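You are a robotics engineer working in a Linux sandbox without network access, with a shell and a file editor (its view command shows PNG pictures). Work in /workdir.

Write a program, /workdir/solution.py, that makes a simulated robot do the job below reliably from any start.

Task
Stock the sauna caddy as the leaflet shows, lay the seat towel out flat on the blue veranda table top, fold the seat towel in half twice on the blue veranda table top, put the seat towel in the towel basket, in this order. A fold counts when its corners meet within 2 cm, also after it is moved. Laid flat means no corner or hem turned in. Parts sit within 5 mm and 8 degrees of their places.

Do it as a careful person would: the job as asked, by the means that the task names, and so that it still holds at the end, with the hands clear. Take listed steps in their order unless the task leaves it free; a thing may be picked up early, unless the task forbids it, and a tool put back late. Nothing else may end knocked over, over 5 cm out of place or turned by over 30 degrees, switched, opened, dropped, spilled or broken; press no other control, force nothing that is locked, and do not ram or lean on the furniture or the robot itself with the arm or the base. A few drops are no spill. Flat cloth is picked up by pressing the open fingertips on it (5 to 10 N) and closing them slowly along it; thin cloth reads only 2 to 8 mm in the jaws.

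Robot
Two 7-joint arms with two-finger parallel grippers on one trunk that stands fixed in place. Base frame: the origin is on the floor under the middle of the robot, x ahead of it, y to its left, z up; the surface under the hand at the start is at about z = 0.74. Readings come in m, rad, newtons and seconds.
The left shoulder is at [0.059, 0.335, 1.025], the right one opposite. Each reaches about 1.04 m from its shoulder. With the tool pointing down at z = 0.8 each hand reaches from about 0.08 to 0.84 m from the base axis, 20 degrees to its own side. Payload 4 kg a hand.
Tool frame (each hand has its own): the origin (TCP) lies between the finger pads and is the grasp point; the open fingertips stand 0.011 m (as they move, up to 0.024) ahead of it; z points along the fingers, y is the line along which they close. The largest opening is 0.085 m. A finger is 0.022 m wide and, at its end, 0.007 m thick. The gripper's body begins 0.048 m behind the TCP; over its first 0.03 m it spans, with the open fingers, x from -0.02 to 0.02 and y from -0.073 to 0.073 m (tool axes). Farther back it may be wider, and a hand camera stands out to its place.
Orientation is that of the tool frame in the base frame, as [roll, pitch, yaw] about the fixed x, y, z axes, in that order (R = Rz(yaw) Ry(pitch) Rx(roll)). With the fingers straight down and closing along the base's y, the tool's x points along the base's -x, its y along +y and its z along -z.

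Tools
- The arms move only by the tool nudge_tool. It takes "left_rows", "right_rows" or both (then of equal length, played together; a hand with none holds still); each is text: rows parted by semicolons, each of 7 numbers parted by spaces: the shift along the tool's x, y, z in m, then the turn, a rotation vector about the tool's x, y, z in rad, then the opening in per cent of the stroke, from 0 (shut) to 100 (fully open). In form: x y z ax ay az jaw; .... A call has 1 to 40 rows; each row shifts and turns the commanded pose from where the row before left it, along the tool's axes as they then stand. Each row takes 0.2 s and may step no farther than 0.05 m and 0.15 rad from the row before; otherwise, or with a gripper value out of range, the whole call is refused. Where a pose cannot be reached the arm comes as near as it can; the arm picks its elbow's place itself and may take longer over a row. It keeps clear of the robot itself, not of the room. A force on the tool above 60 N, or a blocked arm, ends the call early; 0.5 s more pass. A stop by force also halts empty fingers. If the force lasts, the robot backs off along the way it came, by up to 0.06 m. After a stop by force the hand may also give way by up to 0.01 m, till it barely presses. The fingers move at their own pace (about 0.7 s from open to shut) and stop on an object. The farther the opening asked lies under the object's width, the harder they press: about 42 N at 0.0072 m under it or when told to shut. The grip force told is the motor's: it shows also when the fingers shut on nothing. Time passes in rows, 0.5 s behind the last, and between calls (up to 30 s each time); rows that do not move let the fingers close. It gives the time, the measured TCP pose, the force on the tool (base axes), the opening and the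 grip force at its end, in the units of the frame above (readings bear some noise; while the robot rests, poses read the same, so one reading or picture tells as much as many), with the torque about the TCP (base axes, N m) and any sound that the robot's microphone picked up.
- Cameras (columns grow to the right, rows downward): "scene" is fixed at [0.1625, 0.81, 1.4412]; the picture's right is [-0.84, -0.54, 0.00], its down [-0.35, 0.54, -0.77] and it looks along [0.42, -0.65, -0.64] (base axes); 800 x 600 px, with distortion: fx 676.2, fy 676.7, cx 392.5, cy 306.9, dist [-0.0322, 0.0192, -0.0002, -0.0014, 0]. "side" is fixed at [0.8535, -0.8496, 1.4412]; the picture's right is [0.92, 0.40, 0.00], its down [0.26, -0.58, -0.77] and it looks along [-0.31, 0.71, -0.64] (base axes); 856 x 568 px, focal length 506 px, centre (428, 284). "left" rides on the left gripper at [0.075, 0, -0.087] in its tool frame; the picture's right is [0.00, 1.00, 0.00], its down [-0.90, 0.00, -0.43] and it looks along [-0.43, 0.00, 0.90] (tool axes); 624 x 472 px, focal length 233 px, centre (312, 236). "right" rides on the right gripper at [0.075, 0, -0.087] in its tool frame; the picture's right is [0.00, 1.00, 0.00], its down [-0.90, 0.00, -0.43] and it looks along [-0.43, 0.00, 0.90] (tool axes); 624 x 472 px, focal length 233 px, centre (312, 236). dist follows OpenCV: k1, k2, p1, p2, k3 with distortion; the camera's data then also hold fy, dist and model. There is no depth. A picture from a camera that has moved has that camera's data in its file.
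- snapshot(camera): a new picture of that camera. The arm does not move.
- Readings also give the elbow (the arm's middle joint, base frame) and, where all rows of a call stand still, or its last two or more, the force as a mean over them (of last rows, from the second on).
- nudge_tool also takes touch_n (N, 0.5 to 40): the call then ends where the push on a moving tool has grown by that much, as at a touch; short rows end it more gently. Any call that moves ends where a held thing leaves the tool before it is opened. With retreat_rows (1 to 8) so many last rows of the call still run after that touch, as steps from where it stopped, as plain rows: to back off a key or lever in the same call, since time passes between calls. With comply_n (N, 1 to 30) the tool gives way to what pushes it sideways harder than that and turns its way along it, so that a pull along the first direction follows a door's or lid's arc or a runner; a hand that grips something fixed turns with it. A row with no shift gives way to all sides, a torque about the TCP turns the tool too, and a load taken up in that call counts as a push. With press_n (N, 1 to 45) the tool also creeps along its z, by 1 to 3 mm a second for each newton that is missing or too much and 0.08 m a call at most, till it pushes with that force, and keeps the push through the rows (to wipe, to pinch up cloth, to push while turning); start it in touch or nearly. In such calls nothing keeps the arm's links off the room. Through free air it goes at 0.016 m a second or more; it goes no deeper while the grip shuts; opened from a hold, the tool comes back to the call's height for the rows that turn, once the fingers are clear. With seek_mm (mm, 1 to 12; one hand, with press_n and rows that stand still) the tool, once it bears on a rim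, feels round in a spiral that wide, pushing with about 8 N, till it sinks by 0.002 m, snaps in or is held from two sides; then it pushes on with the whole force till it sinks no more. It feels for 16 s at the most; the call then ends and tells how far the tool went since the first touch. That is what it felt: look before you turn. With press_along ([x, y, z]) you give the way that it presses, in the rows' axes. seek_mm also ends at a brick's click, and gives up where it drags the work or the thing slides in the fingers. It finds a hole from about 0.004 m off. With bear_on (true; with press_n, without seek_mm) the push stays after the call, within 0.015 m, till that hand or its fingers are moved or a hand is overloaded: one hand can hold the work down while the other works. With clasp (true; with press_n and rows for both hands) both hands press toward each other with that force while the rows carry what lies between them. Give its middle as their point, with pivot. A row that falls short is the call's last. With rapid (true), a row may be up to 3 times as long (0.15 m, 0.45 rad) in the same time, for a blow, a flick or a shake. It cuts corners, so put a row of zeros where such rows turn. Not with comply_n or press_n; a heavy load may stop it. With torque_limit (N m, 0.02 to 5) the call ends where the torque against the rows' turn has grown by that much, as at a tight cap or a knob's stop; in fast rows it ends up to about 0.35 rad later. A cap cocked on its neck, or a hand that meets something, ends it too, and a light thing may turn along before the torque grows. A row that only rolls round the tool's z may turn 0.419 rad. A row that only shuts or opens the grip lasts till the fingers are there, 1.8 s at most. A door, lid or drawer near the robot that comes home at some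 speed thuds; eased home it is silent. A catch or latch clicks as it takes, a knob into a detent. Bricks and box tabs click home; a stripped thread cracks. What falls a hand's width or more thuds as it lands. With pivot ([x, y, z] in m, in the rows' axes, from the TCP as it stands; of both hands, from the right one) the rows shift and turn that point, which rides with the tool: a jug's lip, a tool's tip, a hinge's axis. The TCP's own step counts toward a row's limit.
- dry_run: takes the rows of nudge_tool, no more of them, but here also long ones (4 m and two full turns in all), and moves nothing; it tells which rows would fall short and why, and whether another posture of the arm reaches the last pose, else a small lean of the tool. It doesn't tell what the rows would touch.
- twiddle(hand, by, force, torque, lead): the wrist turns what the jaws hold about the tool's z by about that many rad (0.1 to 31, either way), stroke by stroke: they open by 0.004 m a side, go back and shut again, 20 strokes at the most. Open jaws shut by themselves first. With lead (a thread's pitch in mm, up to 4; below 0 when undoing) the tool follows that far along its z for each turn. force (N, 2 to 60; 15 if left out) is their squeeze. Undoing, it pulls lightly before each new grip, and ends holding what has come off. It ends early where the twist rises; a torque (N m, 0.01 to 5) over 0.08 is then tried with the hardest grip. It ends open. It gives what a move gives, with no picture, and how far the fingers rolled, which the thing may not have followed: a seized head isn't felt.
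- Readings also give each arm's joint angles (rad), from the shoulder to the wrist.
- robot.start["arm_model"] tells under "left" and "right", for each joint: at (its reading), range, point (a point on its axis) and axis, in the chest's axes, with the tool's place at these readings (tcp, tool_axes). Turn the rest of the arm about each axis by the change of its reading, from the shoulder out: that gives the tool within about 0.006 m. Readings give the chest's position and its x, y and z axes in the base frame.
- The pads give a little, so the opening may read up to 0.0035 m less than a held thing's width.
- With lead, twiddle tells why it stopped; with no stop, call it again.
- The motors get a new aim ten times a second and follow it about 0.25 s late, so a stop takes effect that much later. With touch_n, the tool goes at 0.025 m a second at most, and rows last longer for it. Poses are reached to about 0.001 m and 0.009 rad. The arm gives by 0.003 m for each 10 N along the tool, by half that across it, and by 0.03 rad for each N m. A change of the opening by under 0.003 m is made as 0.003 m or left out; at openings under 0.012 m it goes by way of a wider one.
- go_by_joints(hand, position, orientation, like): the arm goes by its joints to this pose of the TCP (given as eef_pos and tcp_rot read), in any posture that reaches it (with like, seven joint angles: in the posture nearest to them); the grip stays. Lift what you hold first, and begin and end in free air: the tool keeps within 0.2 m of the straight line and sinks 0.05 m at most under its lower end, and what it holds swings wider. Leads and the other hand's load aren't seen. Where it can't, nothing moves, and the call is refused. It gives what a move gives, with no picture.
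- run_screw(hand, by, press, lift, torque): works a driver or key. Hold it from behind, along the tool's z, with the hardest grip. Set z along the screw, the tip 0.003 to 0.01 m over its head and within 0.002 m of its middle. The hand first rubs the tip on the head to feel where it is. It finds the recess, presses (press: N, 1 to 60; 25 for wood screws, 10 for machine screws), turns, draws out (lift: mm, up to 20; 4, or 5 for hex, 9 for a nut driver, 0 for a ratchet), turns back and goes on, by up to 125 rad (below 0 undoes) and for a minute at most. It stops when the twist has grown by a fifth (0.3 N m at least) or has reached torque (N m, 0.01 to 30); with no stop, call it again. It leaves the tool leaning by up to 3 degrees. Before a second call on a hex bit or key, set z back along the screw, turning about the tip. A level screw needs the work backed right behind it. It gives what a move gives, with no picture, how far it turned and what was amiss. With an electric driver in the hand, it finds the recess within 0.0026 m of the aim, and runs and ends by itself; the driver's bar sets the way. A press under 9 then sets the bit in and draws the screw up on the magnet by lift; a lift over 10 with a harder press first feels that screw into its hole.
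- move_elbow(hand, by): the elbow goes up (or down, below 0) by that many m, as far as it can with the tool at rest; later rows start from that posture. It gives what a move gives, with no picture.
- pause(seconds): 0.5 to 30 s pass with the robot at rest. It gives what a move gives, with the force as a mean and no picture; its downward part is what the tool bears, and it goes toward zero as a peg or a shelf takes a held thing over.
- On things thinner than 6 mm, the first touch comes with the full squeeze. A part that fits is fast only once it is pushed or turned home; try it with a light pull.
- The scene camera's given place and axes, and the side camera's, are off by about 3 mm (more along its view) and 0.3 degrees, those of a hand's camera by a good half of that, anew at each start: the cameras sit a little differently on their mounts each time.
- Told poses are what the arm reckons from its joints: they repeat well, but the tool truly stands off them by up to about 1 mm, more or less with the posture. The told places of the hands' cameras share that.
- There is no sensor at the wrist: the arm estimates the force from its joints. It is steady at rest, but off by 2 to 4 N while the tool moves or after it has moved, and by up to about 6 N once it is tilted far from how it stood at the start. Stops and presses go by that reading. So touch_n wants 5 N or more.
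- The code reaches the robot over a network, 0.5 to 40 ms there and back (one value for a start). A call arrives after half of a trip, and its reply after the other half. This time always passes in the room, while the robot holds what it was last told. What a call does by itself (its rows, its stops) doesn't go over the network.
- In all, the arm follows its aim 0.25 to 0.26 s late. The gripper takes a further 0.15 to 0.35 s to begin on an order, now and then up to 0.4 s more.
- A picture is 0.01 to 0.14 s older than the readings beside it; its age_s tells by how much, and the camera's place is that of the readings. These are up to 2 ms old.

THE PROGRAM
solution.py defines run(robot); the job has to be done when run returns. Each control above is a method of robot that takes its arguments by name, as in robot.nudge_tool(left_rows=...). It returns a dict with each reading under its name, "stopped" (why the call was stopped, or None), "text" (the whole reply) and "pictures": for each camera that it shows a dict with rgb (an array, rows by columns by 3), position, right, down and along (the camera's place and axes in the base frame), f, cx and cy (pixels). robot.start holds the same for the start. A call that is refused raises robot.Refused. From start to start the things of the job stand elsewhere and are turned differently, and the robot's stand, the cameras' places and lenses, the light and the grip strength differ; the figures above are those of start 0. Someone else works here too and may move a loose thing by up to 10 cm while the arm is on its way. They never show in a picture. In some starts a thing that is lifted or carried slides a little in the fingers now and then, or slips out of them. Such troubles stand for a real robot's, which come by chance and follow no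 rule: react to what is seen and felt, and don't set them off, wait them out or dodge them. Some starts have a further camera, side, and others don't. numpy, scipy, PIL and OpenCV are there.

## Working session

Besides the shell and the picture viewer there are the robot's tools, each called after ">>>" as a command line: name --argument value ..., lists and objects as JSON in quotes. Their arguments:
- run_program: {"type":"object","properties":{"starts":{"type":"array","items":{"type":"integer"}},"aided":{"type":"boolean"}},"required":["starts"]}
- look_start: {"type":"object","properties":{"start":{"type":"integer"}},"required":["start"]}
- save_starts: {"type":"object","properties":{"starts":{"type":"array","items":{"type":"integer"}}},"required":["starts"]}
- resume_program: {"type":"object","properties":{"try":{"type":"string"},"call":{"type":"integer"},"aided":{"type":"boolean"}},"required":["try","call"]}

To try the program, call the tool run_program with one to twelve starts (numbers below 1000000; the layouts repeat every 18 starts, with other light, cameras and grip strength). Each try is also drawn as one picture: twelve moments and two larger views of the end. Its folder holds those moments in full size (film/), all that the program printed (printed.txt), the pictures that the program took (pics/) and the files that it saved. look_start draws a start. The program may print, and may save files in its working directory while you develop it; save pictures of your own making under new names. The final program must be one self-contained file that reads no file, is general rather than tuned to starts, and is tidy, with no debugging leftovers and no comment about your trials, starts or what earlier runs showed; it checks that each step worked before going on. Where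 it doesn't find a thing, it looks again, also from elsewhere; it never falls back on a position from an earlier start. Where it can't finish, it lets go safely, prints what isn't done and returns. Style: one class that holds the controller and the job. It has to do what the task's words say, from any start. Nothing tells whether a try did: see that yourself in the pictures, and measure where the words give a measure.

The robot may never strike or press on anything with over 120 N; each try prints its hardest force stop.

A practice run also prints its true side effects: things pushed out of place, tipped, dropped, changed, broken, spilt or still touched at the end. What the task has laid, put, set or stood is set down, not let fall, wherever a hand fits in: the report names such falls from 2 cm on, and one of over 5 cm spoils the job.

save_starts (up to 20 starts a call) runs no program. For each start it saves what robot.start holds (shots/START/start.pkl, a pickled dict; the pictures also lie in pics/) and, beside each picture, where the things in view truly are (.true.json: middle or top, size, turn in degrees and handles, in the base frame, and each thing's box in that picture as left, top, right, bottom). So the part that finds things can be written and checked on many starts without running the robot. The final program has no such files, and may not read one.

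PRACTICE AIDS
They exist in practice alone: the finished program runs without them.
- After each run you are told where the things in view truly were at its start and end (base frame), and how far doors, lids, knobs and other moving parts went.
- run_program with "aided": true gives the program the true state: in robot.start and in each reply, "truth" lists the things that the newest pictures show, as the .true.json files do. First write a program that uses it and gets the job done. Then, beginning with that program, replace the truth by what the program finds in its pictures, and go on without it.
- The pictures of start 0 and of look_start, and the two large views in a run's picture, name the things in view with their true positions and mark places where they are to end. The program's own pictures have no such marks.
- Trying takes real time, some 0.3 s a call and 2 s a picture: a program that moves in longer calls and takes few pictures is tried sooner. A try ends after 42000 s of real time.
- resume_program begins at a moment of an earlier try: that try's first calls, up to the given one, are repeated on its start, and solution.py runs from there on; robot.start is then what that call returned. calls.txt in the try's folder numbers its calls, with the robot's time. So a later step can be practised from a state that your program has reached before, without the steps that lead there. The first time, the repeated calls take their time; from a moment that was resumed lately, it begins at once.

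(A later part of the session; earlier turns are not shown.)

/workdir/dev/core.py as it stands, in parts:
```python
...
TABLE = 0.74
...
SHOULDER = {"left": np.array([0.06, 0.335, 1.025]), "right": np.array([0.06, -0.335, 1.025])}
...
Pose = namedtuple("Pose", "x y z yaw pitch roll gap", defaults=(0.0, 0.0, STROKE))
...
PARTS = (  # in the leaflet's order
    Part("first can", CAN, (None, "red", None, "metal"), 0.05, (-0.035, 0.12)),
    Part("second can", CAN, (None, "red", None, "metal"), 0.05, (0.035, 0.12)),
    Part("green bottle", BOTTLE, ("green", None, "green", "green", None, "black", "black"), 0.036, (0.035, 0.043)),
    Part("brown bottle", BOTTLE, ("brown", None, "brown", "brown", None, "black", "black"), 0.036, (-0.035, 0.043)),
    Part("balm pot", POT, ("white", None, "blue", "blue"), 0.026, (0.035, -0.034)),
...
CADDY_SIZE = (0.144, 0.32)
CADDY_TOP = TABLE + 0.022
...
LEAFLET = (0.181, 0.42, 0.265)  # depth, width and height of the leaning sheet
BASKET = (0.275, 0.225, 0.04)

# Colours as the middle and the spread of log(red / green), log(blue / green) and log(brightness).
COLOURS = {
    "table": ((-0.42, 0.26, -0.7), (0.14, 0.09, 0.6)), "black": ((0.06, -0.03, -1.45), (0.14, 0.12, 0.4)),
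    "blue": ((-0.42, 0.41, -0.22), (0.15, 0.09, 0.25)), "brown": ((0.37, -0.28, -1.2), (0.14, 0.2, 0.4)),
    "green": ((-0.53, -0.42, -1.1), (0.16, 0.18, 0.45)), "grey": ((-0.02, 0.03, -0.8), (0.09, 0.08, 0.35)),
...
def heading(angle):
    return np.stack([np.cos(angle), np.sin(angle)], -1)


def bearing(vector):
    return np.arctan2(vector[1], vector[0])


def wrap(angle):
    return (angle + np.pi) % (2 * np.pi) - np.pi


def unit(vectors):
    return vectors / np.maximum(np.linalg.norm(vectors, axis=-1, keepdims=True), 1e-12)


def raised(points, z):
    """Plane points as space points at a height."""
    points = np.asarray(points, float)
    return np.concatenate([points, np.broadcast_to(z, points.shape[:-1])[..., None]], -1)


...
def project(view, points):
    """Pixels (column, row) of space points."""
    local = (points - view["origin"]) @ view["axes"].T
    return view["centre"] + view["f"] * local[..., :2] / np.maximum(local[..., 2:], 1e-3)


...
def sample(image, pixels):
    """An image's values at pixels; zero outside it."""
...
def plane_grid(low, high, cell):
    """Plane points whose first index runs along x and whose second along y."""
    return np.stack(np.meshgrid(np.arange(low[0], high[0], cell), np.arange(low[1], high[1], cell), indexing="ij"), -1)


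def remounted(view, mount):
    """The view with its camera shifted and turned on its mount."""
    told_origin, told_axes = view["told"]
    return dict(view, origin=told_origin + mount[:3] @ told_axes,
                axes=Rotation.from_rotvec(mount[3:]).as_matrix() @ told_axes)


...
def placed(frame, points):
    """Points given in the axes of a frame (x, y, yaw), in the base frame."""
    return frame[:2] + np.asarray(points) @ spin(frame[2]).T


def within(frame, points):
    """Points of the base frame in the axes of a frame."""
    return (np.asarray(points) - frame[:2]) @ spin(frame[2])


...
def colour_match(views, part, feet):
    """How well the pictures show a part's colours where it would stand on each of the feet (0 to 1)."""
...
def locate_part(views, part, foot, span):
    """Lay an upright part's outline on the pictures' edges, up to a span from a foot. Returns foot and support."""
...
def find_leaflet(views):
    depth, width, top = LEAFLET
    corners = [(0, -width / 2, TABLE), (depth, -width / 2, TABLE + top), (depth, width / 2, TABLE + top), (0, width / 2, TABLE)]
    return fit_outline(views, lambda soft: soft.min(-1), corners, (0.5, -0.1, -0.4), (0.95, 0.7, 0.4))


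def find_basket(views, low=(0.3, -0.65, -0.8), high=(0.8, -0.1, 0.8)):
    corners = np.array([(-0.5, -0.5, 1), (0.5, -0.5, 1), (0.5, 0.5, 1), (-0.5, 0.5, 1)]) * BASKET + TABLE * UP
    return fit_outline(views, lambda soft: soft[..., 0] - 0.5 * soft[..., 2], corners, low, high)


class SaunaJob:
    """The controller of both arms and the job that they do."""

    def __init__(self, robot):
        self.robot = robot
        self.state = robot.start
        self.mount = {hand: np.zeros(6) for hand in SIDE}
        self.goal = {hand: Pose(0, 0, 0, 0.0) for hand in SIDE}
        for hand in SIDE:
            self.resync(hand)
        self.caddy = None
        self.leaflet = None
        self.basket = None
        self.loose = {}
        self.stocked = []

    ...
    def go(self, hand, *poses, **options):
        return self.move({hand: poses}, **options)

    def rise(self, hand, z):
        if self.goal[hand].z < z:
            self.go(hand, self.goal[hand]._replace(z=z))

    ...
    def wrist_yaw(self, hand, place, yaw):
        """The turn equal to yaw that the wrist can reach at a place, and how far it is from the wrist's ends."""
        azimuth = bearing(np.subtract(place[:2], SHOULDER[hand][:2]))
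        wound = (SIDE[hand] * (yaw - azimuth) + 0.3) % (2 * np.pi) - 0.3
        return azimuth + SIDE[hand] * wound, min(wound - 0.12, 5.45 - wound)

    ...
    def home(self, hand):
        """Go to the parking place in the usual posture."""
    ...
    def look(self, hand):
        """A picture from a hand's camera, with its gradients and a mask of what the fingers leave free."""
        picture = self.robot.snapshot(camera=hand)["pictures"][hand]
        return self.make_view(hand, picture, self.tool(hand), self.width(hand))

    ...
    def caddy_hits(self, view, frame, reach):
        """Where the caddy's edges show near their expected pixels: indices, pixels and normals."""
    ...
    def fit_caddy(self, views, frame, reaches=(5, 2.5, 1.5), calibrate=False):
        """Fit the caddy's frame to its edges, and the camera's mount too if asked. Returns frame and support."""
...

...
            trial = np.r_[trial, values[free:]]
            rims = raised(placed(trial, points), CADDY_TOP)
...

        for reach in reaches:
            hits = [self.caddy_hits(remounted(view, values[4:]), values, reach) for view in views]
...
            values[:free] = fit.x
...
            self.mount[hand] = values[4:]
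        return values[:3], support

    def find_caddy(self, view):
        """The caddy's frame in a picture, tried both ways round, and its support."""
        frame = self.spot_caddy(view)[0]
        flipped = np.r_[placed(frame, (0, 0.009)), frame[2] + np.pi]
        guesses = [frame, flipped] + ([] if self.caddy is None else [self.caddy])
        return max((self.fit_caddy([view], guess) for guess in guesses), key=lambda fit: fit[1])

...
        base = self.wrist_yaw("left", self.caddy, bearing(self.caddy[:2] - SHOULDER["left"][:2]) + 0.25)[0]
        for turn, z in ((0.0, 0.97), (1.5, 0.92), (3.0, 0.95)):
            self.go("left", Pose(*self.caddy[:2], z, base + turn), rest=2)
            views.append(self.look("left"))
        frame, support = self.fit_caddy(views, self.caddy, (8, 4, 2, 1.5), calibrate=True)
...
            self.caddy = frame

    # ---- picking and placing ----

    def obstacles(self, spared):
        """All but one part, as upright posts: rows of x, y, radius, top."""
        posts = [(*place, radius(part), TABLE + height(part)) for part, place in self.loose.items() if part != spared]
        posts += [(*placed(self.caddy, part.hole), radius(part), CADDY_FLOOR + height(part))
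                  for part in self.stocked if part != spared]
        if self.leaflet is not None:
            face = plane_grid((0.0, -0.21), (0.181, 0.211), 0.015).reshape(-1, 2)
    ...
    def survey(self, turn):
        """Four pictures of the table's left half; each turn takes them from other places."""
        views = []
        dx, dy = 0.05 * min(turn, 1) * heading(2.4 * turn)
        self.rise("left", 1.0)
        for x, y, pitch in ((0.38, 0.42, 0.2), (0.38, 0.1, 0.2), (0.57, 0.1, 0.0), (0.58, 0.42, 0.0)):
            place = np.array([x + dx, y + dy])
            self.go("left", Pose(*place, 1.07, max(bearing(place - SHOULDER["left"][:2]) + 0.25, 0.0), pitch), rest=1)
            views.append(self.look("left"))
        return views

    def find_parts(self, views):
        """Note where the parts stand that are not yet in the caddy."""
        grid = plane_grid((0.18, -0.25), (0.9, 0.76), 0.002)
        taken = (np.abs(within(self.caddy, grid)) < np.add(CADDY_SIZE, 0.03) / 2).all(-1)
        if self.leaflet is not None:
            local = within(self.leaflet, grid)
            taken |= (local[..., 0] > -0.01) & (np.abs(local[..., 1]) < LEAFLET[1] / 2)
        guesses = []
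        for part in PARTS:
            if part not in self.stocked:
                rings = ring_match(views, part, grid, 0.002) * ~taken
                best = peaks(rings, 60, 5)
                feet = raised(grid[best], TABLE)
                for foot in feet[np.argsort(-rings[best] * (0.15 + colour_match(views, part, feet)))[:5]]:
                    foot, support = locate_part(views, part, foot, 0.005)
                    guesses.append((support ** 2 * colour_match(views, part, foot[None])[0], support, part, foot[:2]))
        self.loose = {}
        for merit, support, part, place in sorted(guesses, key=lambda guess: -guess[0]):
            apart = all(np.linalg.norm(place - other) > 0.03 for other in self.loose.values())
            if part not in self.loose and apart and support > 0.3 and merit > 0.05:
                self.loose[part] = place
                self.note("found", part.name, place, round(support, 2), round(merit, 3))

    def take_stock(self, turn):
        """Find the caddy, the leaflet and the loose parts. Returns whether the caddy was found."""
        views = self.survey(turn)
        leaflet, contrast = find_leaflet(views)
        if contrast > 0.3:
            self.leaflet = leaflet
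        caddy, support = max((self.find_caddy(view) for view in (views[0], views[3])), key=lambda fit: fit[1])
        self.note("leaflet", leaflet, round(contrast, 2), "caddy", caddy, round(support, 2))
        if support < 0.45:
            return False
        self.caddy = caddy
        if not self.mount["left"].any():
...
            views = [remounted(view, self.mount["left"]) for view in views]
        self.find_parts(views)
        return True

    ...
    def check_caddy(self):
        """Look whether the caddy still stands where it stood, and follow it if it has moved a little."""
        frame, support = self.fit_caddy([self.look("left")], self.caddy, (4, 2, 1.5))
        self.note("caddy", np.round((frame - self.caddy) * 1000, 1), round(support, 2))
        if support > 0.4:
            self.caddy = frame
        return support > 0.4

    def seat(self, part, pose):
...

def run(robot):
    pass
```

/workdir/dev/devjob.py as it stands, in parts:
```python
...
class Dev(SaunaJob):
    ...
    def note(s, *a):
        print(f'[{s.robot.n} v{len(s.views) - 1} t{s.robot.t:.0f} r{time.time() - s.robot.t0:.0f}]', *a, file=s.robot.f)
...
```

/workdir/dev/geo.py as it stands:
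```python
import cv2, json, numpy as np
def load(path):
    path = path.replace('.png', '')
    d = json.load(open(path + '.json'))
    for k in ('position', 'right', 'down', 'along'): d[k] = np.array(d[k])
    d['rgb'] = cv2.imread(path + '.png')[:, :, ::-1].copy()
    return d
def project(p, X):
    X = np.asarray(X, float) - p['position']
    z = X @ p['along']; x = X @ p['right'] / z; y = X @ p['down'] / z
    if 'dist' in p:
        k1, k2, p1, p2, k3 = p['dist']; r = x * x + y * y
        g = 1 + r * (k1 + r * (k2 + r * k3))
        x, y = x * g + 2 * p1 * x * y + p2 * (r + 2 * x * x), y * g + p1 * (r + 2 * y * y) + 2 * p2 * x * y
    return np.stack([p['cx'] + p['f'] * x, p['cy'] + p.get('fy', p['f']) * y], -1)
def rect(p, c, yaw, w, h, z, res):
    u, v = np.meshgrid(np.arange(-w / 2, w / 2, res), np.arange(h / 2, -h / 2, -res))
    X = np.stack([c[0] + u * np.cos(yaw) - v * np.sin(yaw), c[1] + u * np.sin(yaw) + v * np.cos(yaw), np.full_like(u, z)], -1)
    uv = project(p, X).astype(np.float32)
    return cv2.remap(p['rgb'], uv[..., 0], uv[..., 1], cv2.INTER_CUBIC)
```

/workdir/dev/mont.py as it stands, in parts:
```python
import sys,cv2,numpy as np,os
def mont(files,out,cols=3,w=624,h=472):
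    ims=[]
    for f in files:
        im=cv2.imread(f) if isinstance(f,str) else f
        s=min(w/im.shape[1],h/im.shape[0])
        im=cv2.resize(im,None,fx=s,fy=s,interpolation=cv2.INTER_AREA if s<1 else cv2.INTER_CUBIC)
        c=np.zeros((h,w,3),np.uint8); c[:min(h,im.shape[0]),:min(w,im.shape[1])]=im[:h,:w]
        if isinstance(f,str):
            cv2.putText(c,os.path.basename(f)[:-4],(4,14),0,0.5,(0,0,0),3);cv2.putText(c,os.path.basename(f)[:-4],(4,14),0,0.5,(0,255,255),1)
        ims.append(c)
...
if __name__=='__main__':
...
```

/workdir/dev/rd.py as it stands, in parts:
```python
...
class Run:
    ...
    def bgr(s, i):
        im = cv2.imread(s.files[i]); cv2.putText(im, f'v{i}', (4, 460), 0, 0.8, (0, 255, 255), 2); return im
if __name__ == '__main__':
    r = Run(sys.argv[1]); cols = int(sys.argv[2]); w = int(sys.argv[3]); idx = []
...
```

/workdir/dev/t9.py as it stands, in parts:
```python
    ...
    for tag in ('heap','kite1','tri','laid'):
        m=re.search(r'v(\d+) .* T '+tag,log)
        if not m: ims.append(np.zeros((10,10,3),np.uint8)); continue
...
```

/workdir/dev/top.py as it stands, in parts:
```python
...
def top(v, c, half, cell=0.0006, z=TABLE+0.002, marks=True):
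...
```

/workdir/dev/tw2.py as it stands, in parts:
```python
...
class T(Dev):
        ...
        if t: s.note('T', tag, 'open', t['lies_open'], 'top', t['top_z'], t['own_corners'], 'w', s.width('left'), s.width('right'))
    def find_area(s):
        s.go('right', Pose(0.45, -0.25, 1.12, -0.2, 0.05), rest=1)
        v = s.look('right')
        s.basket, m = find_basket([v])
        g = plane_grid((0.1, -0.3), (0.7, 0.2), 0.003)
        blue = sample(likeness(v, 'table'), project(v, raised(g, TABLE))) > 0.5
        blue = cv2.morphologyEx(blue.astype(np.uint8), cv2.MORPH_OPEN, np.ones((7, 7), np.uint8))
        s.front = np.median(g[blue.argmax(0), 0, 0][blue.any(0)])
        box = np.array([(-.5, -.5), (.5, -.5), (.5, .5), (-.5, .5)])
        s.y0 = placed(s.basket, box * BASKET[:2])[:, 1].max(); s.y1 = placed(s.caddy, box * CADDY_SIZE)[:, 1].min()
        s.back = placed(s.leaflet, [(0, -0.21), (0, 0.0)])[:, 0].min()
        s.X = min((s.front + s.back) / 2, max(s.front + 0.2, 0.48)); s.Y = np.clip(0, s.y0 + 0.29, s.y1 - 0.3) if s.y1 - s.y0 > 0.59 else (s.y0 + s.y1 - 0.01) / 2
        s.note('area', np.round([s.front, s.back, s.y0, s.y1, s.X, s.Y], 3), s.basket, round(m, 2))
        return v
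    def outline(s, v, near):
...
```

View /workdir/v/a.png

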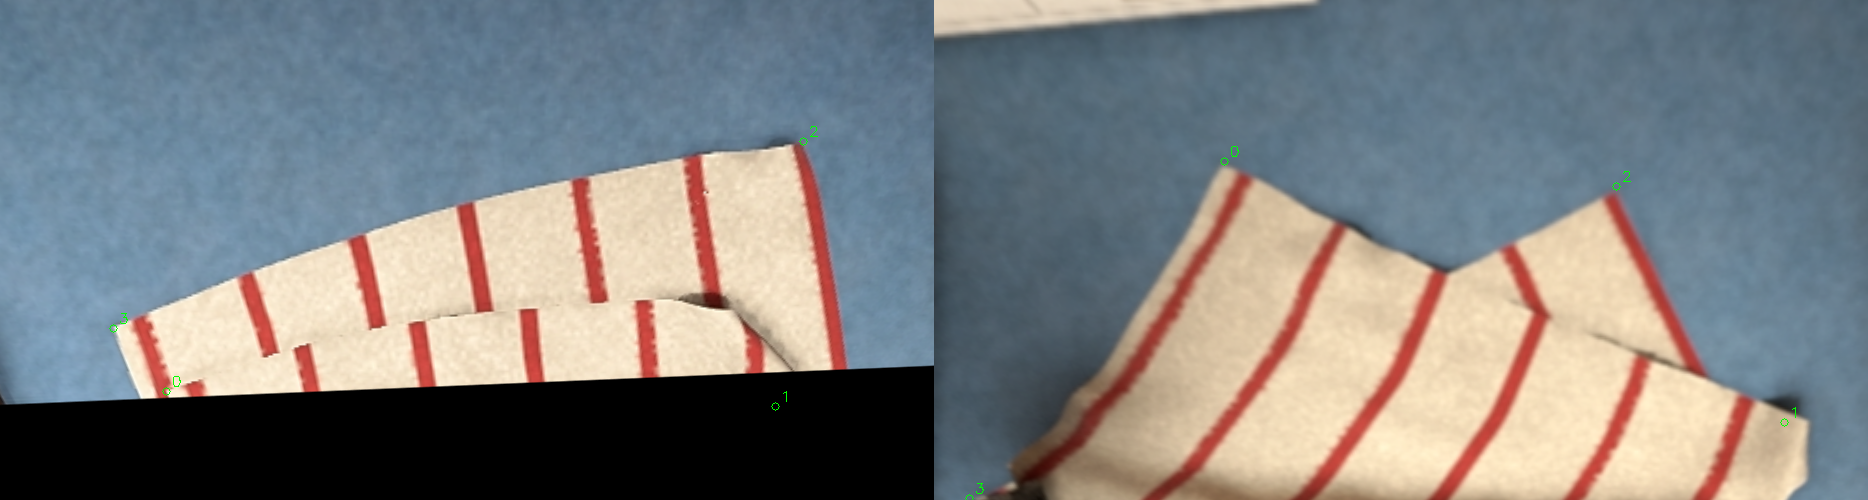

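```bash
cd /workdir
python3 - <<'E'
import re
p='/workdir/dev/core.py'; s=open(p).read()
old=s[s.index("        def misses(trial, hits):"):s.index("    def find_caddy(self, view):")]
new='''        def misses(trial, hits, softness):
            trial = np.r_[trial, values[free:]]
            rims = raised(placed(trial, points), CADDY_TOP)
            gaps = np.concatenate([((project(remounted(view, trial[4:]), rims[found]) - pixels) * normals).sum(1) + trial[3]
                                   for view, (found, pixels, normals, _) in zip(views, hits)])
            return np.r_[gaps / (1 + (gaps / softness) ** 2) ** 0.35, 0.6 * ((trial - expected) / doubt)[:free]]

        for reach in reaches:
            hits = [self.caddy_hits(remounted(view, values[4:]), values, reach) for view in views]
            fit = least_squares(misses, values[:free], args=(hits, reach / 4), x_scale=doubt[:free], max_nfev=15)
            values[:free] = fit.x
        support = np.sum(np.abs(misses(fit.x, hits, np.inf)[:-free]) < 0.7) / max(sum(hit[3] for hit in hits), 60)
        if calibrate and support > 0.5 and np.all(np.abs(values[4:]) < 4 * doubt[4:]):
            self.mount[hand] = values[4:]
        return values[:3], support

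'''
s=s.replace(old,new)
old=s[s.index("    def calibrate(self):"):s.index("    # ---- picking and placing ----")]
new='''    def calibrate(self, views):
        """See the caddy from three more sides, to learn its place and how the left camera truly sits."""
        views = list(views)
        base = self.wrist_yaw("left", self.caddy, bearing(self.caddy[:2] - SHOULDER["left"][:2]) + 0.25)[0]
        for turn, z in ((0.0, 0.97), (1.5, 0.92), (3.0, 0.95)):
            self.go("left", Pose(*self.caddy[:2], z, base + turn), rest=2)
            views.append(self.look("left"))
        frame, support = self.fit_caddy(views, self.caddy, (8, 4, 2, 1.5), calibrate=True)
        self.note("calibrated", frame, support, self.mount["left"] * 1000)
        if self.mount["left"].any():
            self.caddy = frame

'''
s=s.replace(old,new)
s=s.replace("            self.calibrate()\n","            self.calibrate([views[0], views[3]])\n")
open(p,'w').write(s)
E
cat > dev/t11.py <<'E'
from rd import *
SaunaJob.note=lambda s,*a:None
for st in range(12):
    if st==2: continue
    r=Run(f'009_start{st}'); j=r.j
    idx=[i for i,m in enumerate(r.meta) if m['by']=='calibrate'][:3]
    for m in r.meta: m['mount']=np.zeros(6)
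    vs=[r.view(i) for i in [0,3]+idx]
    t=[t for m in r.meta[:8] for t in m['truth'] if t['name']=='sauna caddy'][0]
    fr,sup=max((j.find_caddy(v) for v in vs[:2]),key=lambda f:f[1])
    fr,s2=j.fit_caddy(vs,fr,(8,4,2,1.5),calibrate=True)
    print(st,round(sup,2),round(s2,2),np.round((fr[:2]-t['centre'][:2])*1000,1),round(np.degrees(wrap(fr[2])),1),t.get('turn',t.get('turn_deg',t.get('yaw_deg'))),np.round(j.mount['left']*1000,1))
    if st==0: print(t)
E
cd dev; time python3 t11.py
```

```text
0 1.0 1.0 [-0.5 -0.7] -97.1 None [-0.8 -0.4  1.7 -1.5 -3.5  0.6]
{'name': 'sauna caddy', 'centre': [0.624, 0.397, 0.751], 'size': [0.144, 0.32, 0.022], 'yaw': -97.0, 'tilt': 0, 'foot_top_z': [0.74, 0.762]}
1 1.0 1.0 [0.5 0.6] -28.3 None [0.2 1.2 1.6 0.9 1.  1.5]
3 1.0 0.99 [-0.4 -0.4] 114.7 None [-0.8 -0.6 -1.4 -2.4 -2.4  3. ]
4 1.0 1.0 [0.2 1.4] 64.1 None [-1.1 -1.3 -2.4  1.4 -0.6  2. ]
5 1.0 1.0 [-0.  -0.4] -87.7 None [ 1.5  0.5 -1.1 -3.7 -1.4 -1.3]
6 0.8 1.0 [ 0.5 -0.7] -91.4 None [ 0.4 -1.2  4.2  1.6 -2.3 -2.1]
7 0.93 1.0 [-1.1  1.1] -90.9 None [-0.3 -0.9  2.9 -0.3 -0.9  0.1]
8 0.97 1.0 [-0.4 -0.2] -88.9 None [ 1.6 -2.   0.9  0.8 -0.5  1. ]
9 1.0 1.0 [ 1.8 -0.4] -91.1 None [-1.1 -1.4 -0.9  1.4 -4.1 -3.1]
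10 1.0 1.0 [-1.1 -0.2] -101.4 None [-0.1  0.2  1.9 -0.8 -2.8  1.3]
11 1.0 0.99 [0.5 0.9] -88.8 None [ 0.8  0.1  0.1  1.1  1.9 -1.1]
real	0m31.515s
user	0m31.223s
sys	0m0.512s
```

```bash
cd /workdir/dev; cat > t12.py <<'E'
from rd import *
import re
out=[]
SaunaJob.note=lambda s,*a:out.append(a)
for st in sys.argv[1:]:
    r=Run(f'009_start{st}'); j=r.j
    vs=[r.view(i) for i in range(4)]
    j.leaflet=find_leaflet(vs)[0]; j.caddy=max((j.find_caddy(v) for v in (vs[0],vs[3])),key=lambda f:f[1])[0]
    out.clear(); j.find_parts(vs)
    print(st,[(o[1][:7],o[3],o[4]) for o in out])
    if len(out)<8:
        for t in r.meta[0]['truth']+r.meta[2]['truth']:
            if 'can' in t['name']:
                f,sup=locate_part(vs,PARTS[0],raised(t['centre'][:2],TABLE),0.005); print(t['centre'],f,sup,colour_match(vs,PARTS[0],f[None]))
        mont([r.bgr(i) for i in range(4)],'/workdir/v/a.png',2,624,472)
E
python3 t12.py 3 | sed 's/np.float[0-9]*//g'; grep -n "caddy \[" ../runs/009_start{8,10,11}/log.txt | awk '{print $NF}' | sort -n | head -12 | tr '\n' ' '; grep -h "!!\|STOP" ../runs/009_start{6,9}/log.txt | cut -c1-200 | head
```

```text
3 [('soap', (0.69), (0.4)), ('brush', (0.52), (0.232)), ('first c', (0.54), (0.231)), ('grey bo', (0.49), (0.2)), ('green b', (0.49), (0.199)), ('balm po', (0.5), (0.187)), ('brown b', (0.51), (0.18))]
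[0.285, 0.178, 0.786] [0.2875 0.1792 0.74  ] 0.3559250514437438 [0.3104]
[0.569, 0.308, 0.786] [0.571 0.308 0.74 ] 0.5372867583427289 [0.8001]
[0.285, 0.178, 0.786] [0.2875 0.1792 0.74  ] 0.3559250514437438 [0.3104]
[0.569, 0.308, 0.786] [0.571 0.308 0.74 ] 0.5372867583427289 [0.8001]
0.31 0.38 0.39 0.42 0.42 0.47 0.5 0.5 0.51 0.52 0.54 0.54   [53] STOP stopped in row 3 (left hand): the held thing left the tool; the commanded pose is now the measured one
  [69] STOP stopped in row 3 (left hand): the held thing left the tool; the commanded pose is now the measured one
  [94] !! left hand out of reach, approached as far as the arm can: row 8 (row 8: joint 1, 7 at its end (1 is at the shoulder); short by 0.021 m and 0.017 rad)
  [102] !! left hand out of reach, approached as far as the arm can: row 8 (row 8: joint 1, 7 at its end (1 is at the shoulder); short by 0.029 m and 0.035 rad)
  [110] !! left hand out of reach, approached as far as the arm can: row 7 (row 7: joint 1, 7 at its end (1 is at the shoulder); short by 0.042 m and 0.052 rad)
  [126] !! left hand out of reach, approached as far as the arm can: row 7 (row 7: joint 1, 7 at its end (1 is at the shoulder); short by 0.029 m and 0.035 rad)
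  [134] !! left hand out of reach, approached as far as the arm can: row 8 (row 8: joint 1, 7 at its end (1 is at the shoulder); short by 0.042 m and 0.052 rad)
  [136] !! left hand out of reach, approached as far as the arm can: row 2 (row 2: joint 1, 7 at its end (1 is at the shoulder); short by 0.012 m and 0.017 rad)
  [151] !! left hand out of reach, approached as far as the arm can: row 6 (row 6: joint 1, 7 at its end (1 is at the shoulder); short by 0.021 m and 0.017 rad)
  [187] !! left hand out of reach, approached as far as the arm can: row 26 (row 26: joint 1, 7 at its end (1 is at the shoulder); short by 0.005 m and 0.052 rad)
```

View /workdir/v/a.png

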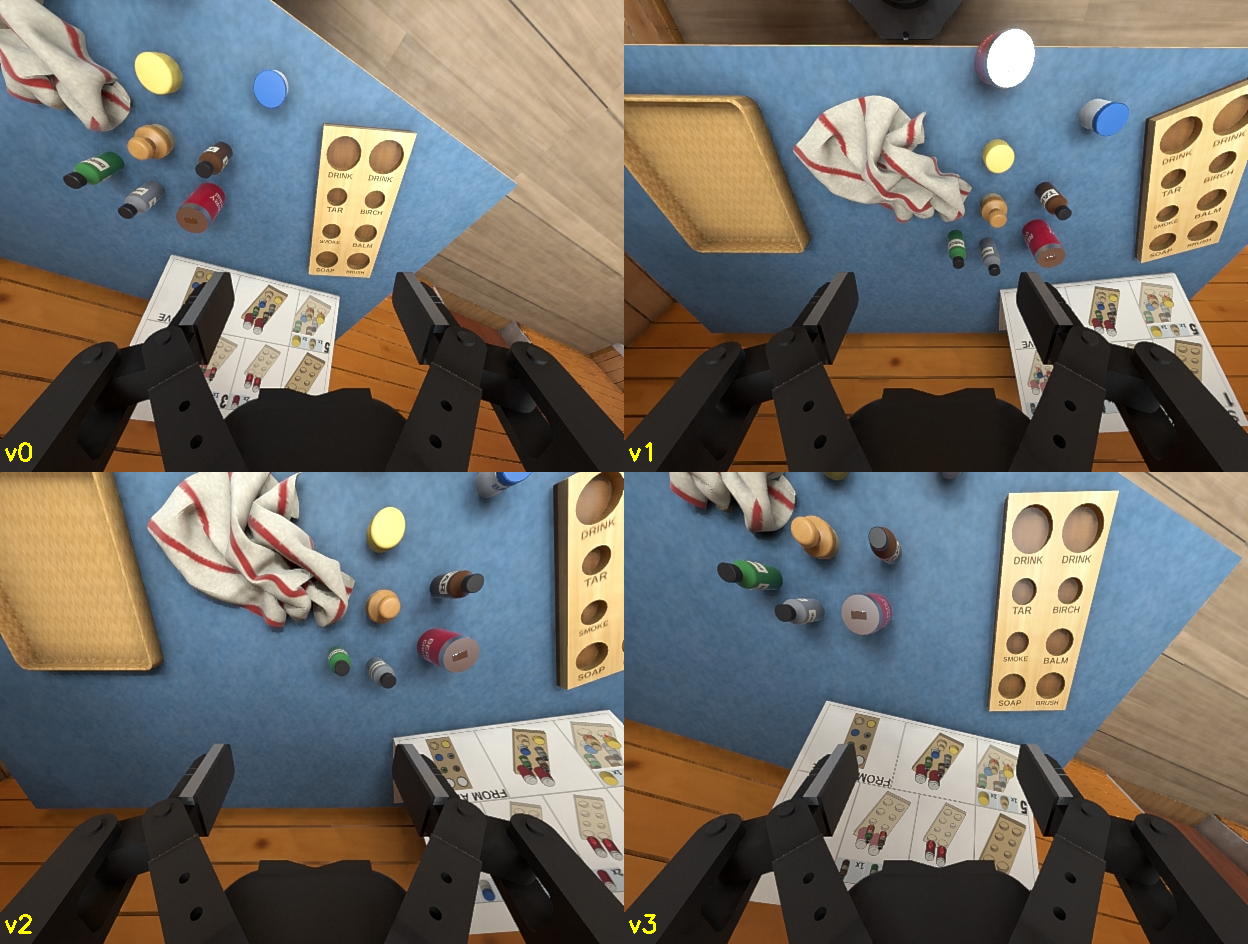

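```bash
cd /workdir; python3 - <<'E'
p='/workdir/dev/core.py'; s=open(p).read()
s=s.replace('''"""Four pictures of the table's left half; each turn takes them from other places."""''','''"""Pictures of the table's left half; each turn takes them from other places."""''')
s=s.replace('''        self.rise("left", 1.0)
        for x, y, pitch in ((0.38, 0.42, 0.2), (0.38, 0.1, 0.2), (0.57, 0.1, 0.0), (0.58, 0.42, 0.0)):''','''        self.home("left")
        for x, y, pitch in ((0.38, 0.42, 0.2), (0.35, 0.26, 0.1), (0.38, 0.06, 0.2), (0.57, 0.1, 0.0), (0.58, 0.42, 0.0)):''')
s=s.replace("(views[0], views[3])","(views[0], views[-1])").replace("[views[0], views[3]]","[views[0], views[-1]]")
s=s.replace("support > 0.3 and merit > 0.05","support > 0.3 and merit > 0.035")
s=s.replace('''        if support > 0.4:
            self.caddy = frame
        return support > 0.4
''','''        if support > 0.4:
            self.caddy = frame
        return support > 0.25 and np.linalg.norm(frame[:2] - self.caddy[:2]) < 0.0015
''')
s=s.replace('''BASKET = (0.275, 0.225, 0.04)
''','''BASKET = (0.275, 0.225, 0.04)
TABLE_DEPTH = 0.69
TOWEL = (0.43, 0.29)
CELL = 0.0015  # the grain of the towel's maps
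SQUARE = np.array([(-0.5, -0.5), (0.5, -0.5), (0.5, 0.5), (-0.5, 0.5)])
''')
s=s.replace('''class SaunaJob:
''','''def warmth(view, grid):
    """For the points of a grid on the table: log(red / blue), log(red / green), and whether they are in view."""
    pixels = project(view, raised(grid, TABLE + 0.003))
    red, green, blue = np.moveaxis(np.log(sample(view["rgb"], pixels) + 0.02), -1, 0)
    return cv2.GaussianBlur(red - blue, (0, 0), 0.8), red - green, sample(view["free"], pixels) > 0.5


def table_front(view):
    """The x of the table's front edge, or None if too little of it shows."""
    grid = plane_grid((0.1, -0.4), (0.7, 0.4), 0.003)
    warm, _, shown = warmth(view, grid)
    blue = cv2.morphologyEx(np.uint8(shown & (warm < -0.25)), cv2.MORPH_OPEN, np.ones((9, 9), np.uint8))
    first = blue.argmax(0)
    edge = grid[first[(first > 3) & shown[first - 3, np.arange(len(first))]], 0, 0]
    return np.percentile(edge, 30) if len(edge) > 40 else None


def map_cloth(view, grid, clear):
    """The largest thing that lies on the clear part of the blue table, or None."""
    warm, redness, shown = warmth(view, grid)
    table, light = warm[clear & shown & (warm < -0.2)], warm[clear & shown & (warm > -0.15) & (redness < 0.3)]
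    if min(len(table), len(light)) < 1500:
        return None
    mask = np.uint8(clear & shown & (warm > 0.4 * np.median(table) + 0.6 * np.median(light)))
    mask = cv2.morphologyEx(cv2.morphologyEx(mask, cv2.MORPH_CLOSE, np.ones((3, 3))), cv2.MORPH_OPEN, np.ones((2, 2)))
    contour = max(cv2.findContours(mask, cv2.RETR_EXTERNAL, cv2.CHAIN_APPROX_NONE)[0], key=cv2.contourArea)[::-1]
    mask = cv2.drawContours(np.zeros_like(mask), [contour], 0, 1, cv2.FILLED)
    cut = np.any(cv2.dilate(mask, np.ones((7, 7))) & ~shown)
    return Cloth(grid[0, 0] + contour[:, 0, ::-1] * CELL, mask.sum() * CELL ** 2, grid[0, 0],
                 np.float32(mask * (redness > 0.45)), cut)


def spaced(outline, step):
    """A closed outline's points at equal steps."""
    closed = np.vstack([outline, outline[:1]])
    way = np.r_[0, np.cumsum(np.linalg.norm(np.diff(closed, axis=0), axis=1))]
    ticks = np.arange(0, way[-1], step)
    return np.stack([np.interp(ticks, way, column) for column in closed.T], -1)


def vertices(outline, play):
    """The corners of the polygon that follows an outline within some play."""
    return cv2.approxPolyDP(np.float32(outline), play, True)[:, 0].astype(float)


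def leftward(vector):
    return unit(vector)[..., ::-1] * [-1, 1]


def find_hem(cloth):
    """The longest stretch of the outline that a red stripe runs along, as a polyline with the cloth on its left."""
    corners = vertices(cloth.outline, 0.003)
    best = (0.0, None)
    for first in range(len(corners)):
        for count in range(2, min(len(corners), 9) + 1):
            line = np.roll(corners, -first, 0)[:count]
            lengths = np.linalg.norm(np.diff(line, axis=0), axis=1)
            inward = leftward(line[-1] - line[0])
            if np.any(leftward(np.diff(line, axis=0)) @ inward < 0.75) or lengths.sum() > TOWEL[1] + 0.04:
                continue
            points = spaced(line, 0.003)[:int(lengths.sum() / 0.003) + 1]
            probes = points[:, None] + np.arange(0.001, 0.022, 0.002)[:, None] * inward
            red = sample(cloth.red, ((probes - cloth.origin) / CELL)[..., ::-1]).max(1) > 0.5
            merit = 0.003 * (red.sum() - 2 * np.sum(~red))
            if merit > best[0]:
                best = merit, line
    return best[1]


def find_tip(cloth, direction):
    """The outline's farthest point in a direction, and the way from there into the cloth."""
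    tip = cloth.outline[np.argmax(cloth.outline @ direction)]
    near = cloth.outline[np.abs(np.linalg.norm(cloth.outline - tip, axis=1) - 0.035) < 0.003]
    angles = wrap(np.arctan2(*(near - tip).T[::-1]) - bearing(-direction))
    return tip, heading(bearing(-direction) + (angles.min(initial=0.0) + angles.max(initial=0.0)) / 2)


def fit_sheet(cloth):
    """The four corners of straight sides laid along the outline, and how far the outline strays from them."""
    points = spaced(cloth.outline, 0.003)
    corners = cv2.boxPoints(cv2.minAreaRect(np.float32(points))).astype(float)
    for _ in range(3):
        normals = leftward(np.roll(corners, -1, 0) - corners)
        nearest = np.abs(np.sum((points[:, None] - corners) * normals, axis=-1)).argmin(1)
        if np.bincount(nearest, minlength=4).min() < 5:
            break
        lines = np.array([cv2.fitLine(np.float32(1000 * points[nearest == side]), cv2.DIST_L1, 0, 0.01, 0.01)[:, 0]
                          for side in range(4)])
        normals = leftward(lines[:, :2])
        levels = np.sum(normals * lines[:, 2:], axis=1) / 1000
        corners = np.array([np.linalg.lstsq(normals[[side - 1, side]], levels[[side - 1, side]], rcond=None)[0]
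                            for side in range(4)])
    strays = np.linalg.norm(spaced(corners, 0.002)[:, None] - points, axis=-1)
    return corners, max(strays.min(0).max(), strays.min(1).max())


class SaunaJob:
''')
s=s.replace('''# Colours as the middle''','''# Cloth as seen from above: its outline (counter-clockwise) and area, a map of its red stripes with the
# place of that map's first cell, and whether the picture's border cuts it.
Cloth = namedtuple("Cloth", "outline area origin red cut")

# Colours as the middle''')
s=s.replace('''        self.basket = None
''','''        self.basket = None
        self.front = None
''')
s=s.replace('''

def run(robot):
    pass''','''
    # ---- the towel ----

    def room(self, points):
        """How far table points lie from the front edge, the basket, the caddy and the leaflet."""
        def from_box(frame, size):
            return np.linalg.norm(np.maximum(np.abs(within(frame, points)) - np.array(size[:2]) / 2, 0), axis=-1)

        stand = np.r_[placed(self.leaflet, (0.2, 0.0)), self.leaflet[2]]
        return np.stack([points[..., 0] - self.front, from_box(self.basket, BASKET), from_box(self.caddy, CADDY_SIZE),
                         from_box(stand, (0.4, LEAFLET[1]))], -1)

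    def see_towel(self, view):
        grid = plane_grid((self.front, self.basket[1] - 0.1), (self.front + TABLE_DEPTH - 0.05, self.caddy[1] + 0.1), CELL)
        return map_cloth(view, grid, np.all(self.room(grid) > (0.005, 0.008, 0.008, 0.008), axis=-1))


def run(robot):
    pass''')
open(p,'w').write(s)
E
cat > dev/t13.py <<'E'
from top import *
import re
SaunaJob.note=lambda s,*a:None
def setup(r):
    j=r.j; T={t['name']:t for m in r.meta for t in m['truth'] or [] if 'yaw' in t}
    j.caddy=np.r_[T['sauna caddy']['centre'][:2],np.radians(T['sauna caddy']['yaw'])]
    j.leaflet=find_leaflet([r.view(i) for i in range(4)])[0]
    i=[i for i,m in enumerate(r.meta) if m['by']=='find_area'][0]; v=r.view(i)
    j.basket=find_basket([v])[0]; j.front=table_front(v)
    tt=[t for m in r.meta for t in m['truth'] if 'table top' in t['name']][0]
    print(r.d[-8:],'front',j.front,tt['centre'][0]-0.345)
    if j.front is None: j.front=tt['centre'][0]-0.345
def draw(j,v,label):
    c=j.see_towel(v)
    if c is None: return np.zeros((9,9,3),np.uint8)
    im,px=top(v,(c.outline.min(0)+c.outline.max(0))/2,0.3,0.00125)
    cv2.polylines(im,[np.array([px(p) for p in c.outline])],True,(255,0,255),1)
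    h=find_hem(c)
    if h is not None:
        cv2.polylines(im,[np.array([px(p) for p in h])],False,(0,255,255),2); label+=' hem %.3f'%np.linalg.norm(h[-1]-h[0])
    q,st=fit_sheet(c)
    cv2.putText(im,label+' st %.3f a %.3f'%(st,c.area)+' cut'*int(c.cut),(5,20),0,0.55,(0,255,255),2)
    return im
if __name__=='__main__':
    ims=[]
    for s in (0,1,3,4,7,8,10,11):
        r=Run(f'009_start{s}'); setup(r)
        log=open(r.d+'/log.txt').read()
        for tag in ('tri','laid'):
            m=re.search(r'v(\d+) .* T '+tag,log)
            if m: ims.append(draw(r.j,r.view(int(m.group(1))),f'{s} {tag}'))
    mont(ims[:12],'/workdir/v/a.png',4,480,480)
E
cd dev; python3 t13.py
```

```text
Traceback (most recent call last):
  File "/workdir/dev/t13.py", line 27, in <module>
    r=Run(f'009_start{s}'); setup(r)
                            ~~~~~^^^
  File "/workdir/dev/t13.py", line 11, in setup
    print(r.d[-8:],'front',j.front,tt['centre'][0]-0.345)
                                   ~~^^^^^^^^^^
KeyError: 'centre'
```

View /workdir/v/a.png

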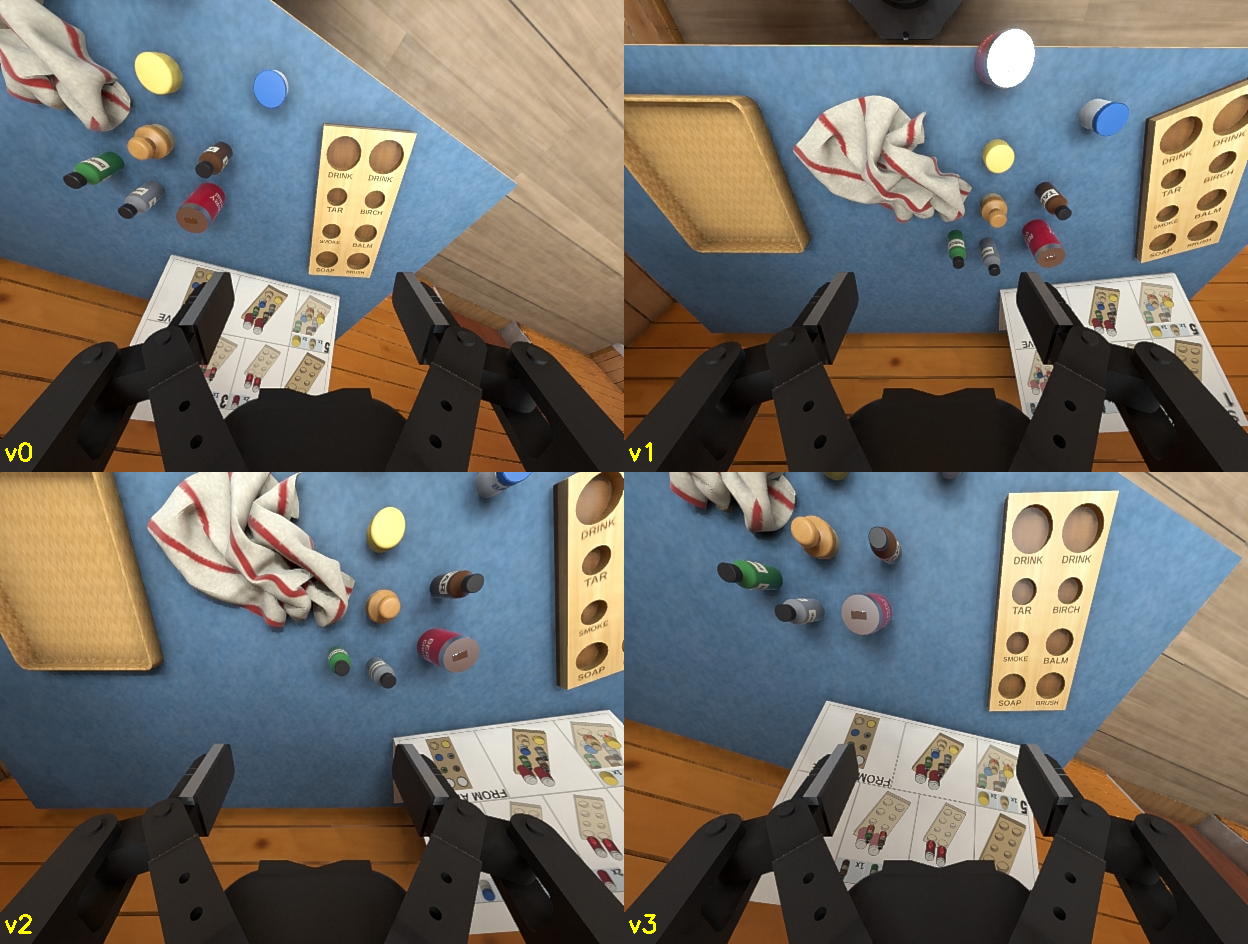

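```bash
cd /workdir/dev; python3 - <<'E'
s=open('t13.py').read()
s=s.replace("""    print(r.d[-8:],'front',j.front,tt['centre'][0]-0.345)
    if j.front is None: j.front=tt['centre'][0]-0.345""","""    tc=[v for k,v in tt.items() if k in('middle','top','top_centre','centre')] or print(tt)
    print(r.d[-8:],'front',j.front,table_front(r.view(1)),tc[0][0]-0.345)
    if j.front is None: j.front=tc[0][0]-0.345""")
open('t13.py','w').write(s)
E
python3 t13.py
```

```text
9_start0 front 0.3760000000000002 0.3760000000000002 0.375
9_start1 front 0.3220000000000002 0.3250000000000002 0.32500000000000007
9_start3 front 0.27700000000000014 0.27700000000000014 0.275
9_start4 front 0.27400000000000013 0.27700000000000014 0.275
9_start7 front 0.22600000000000012 0.30700000000000016 0.22499999999999998
9_start8 front 0.28300000000000014 0.27700000000000014 0.275
_start10 front 0.4480000000000003 0.27400000000000013 0.275
_start11 front None 0.27700000000000014 0.275
```

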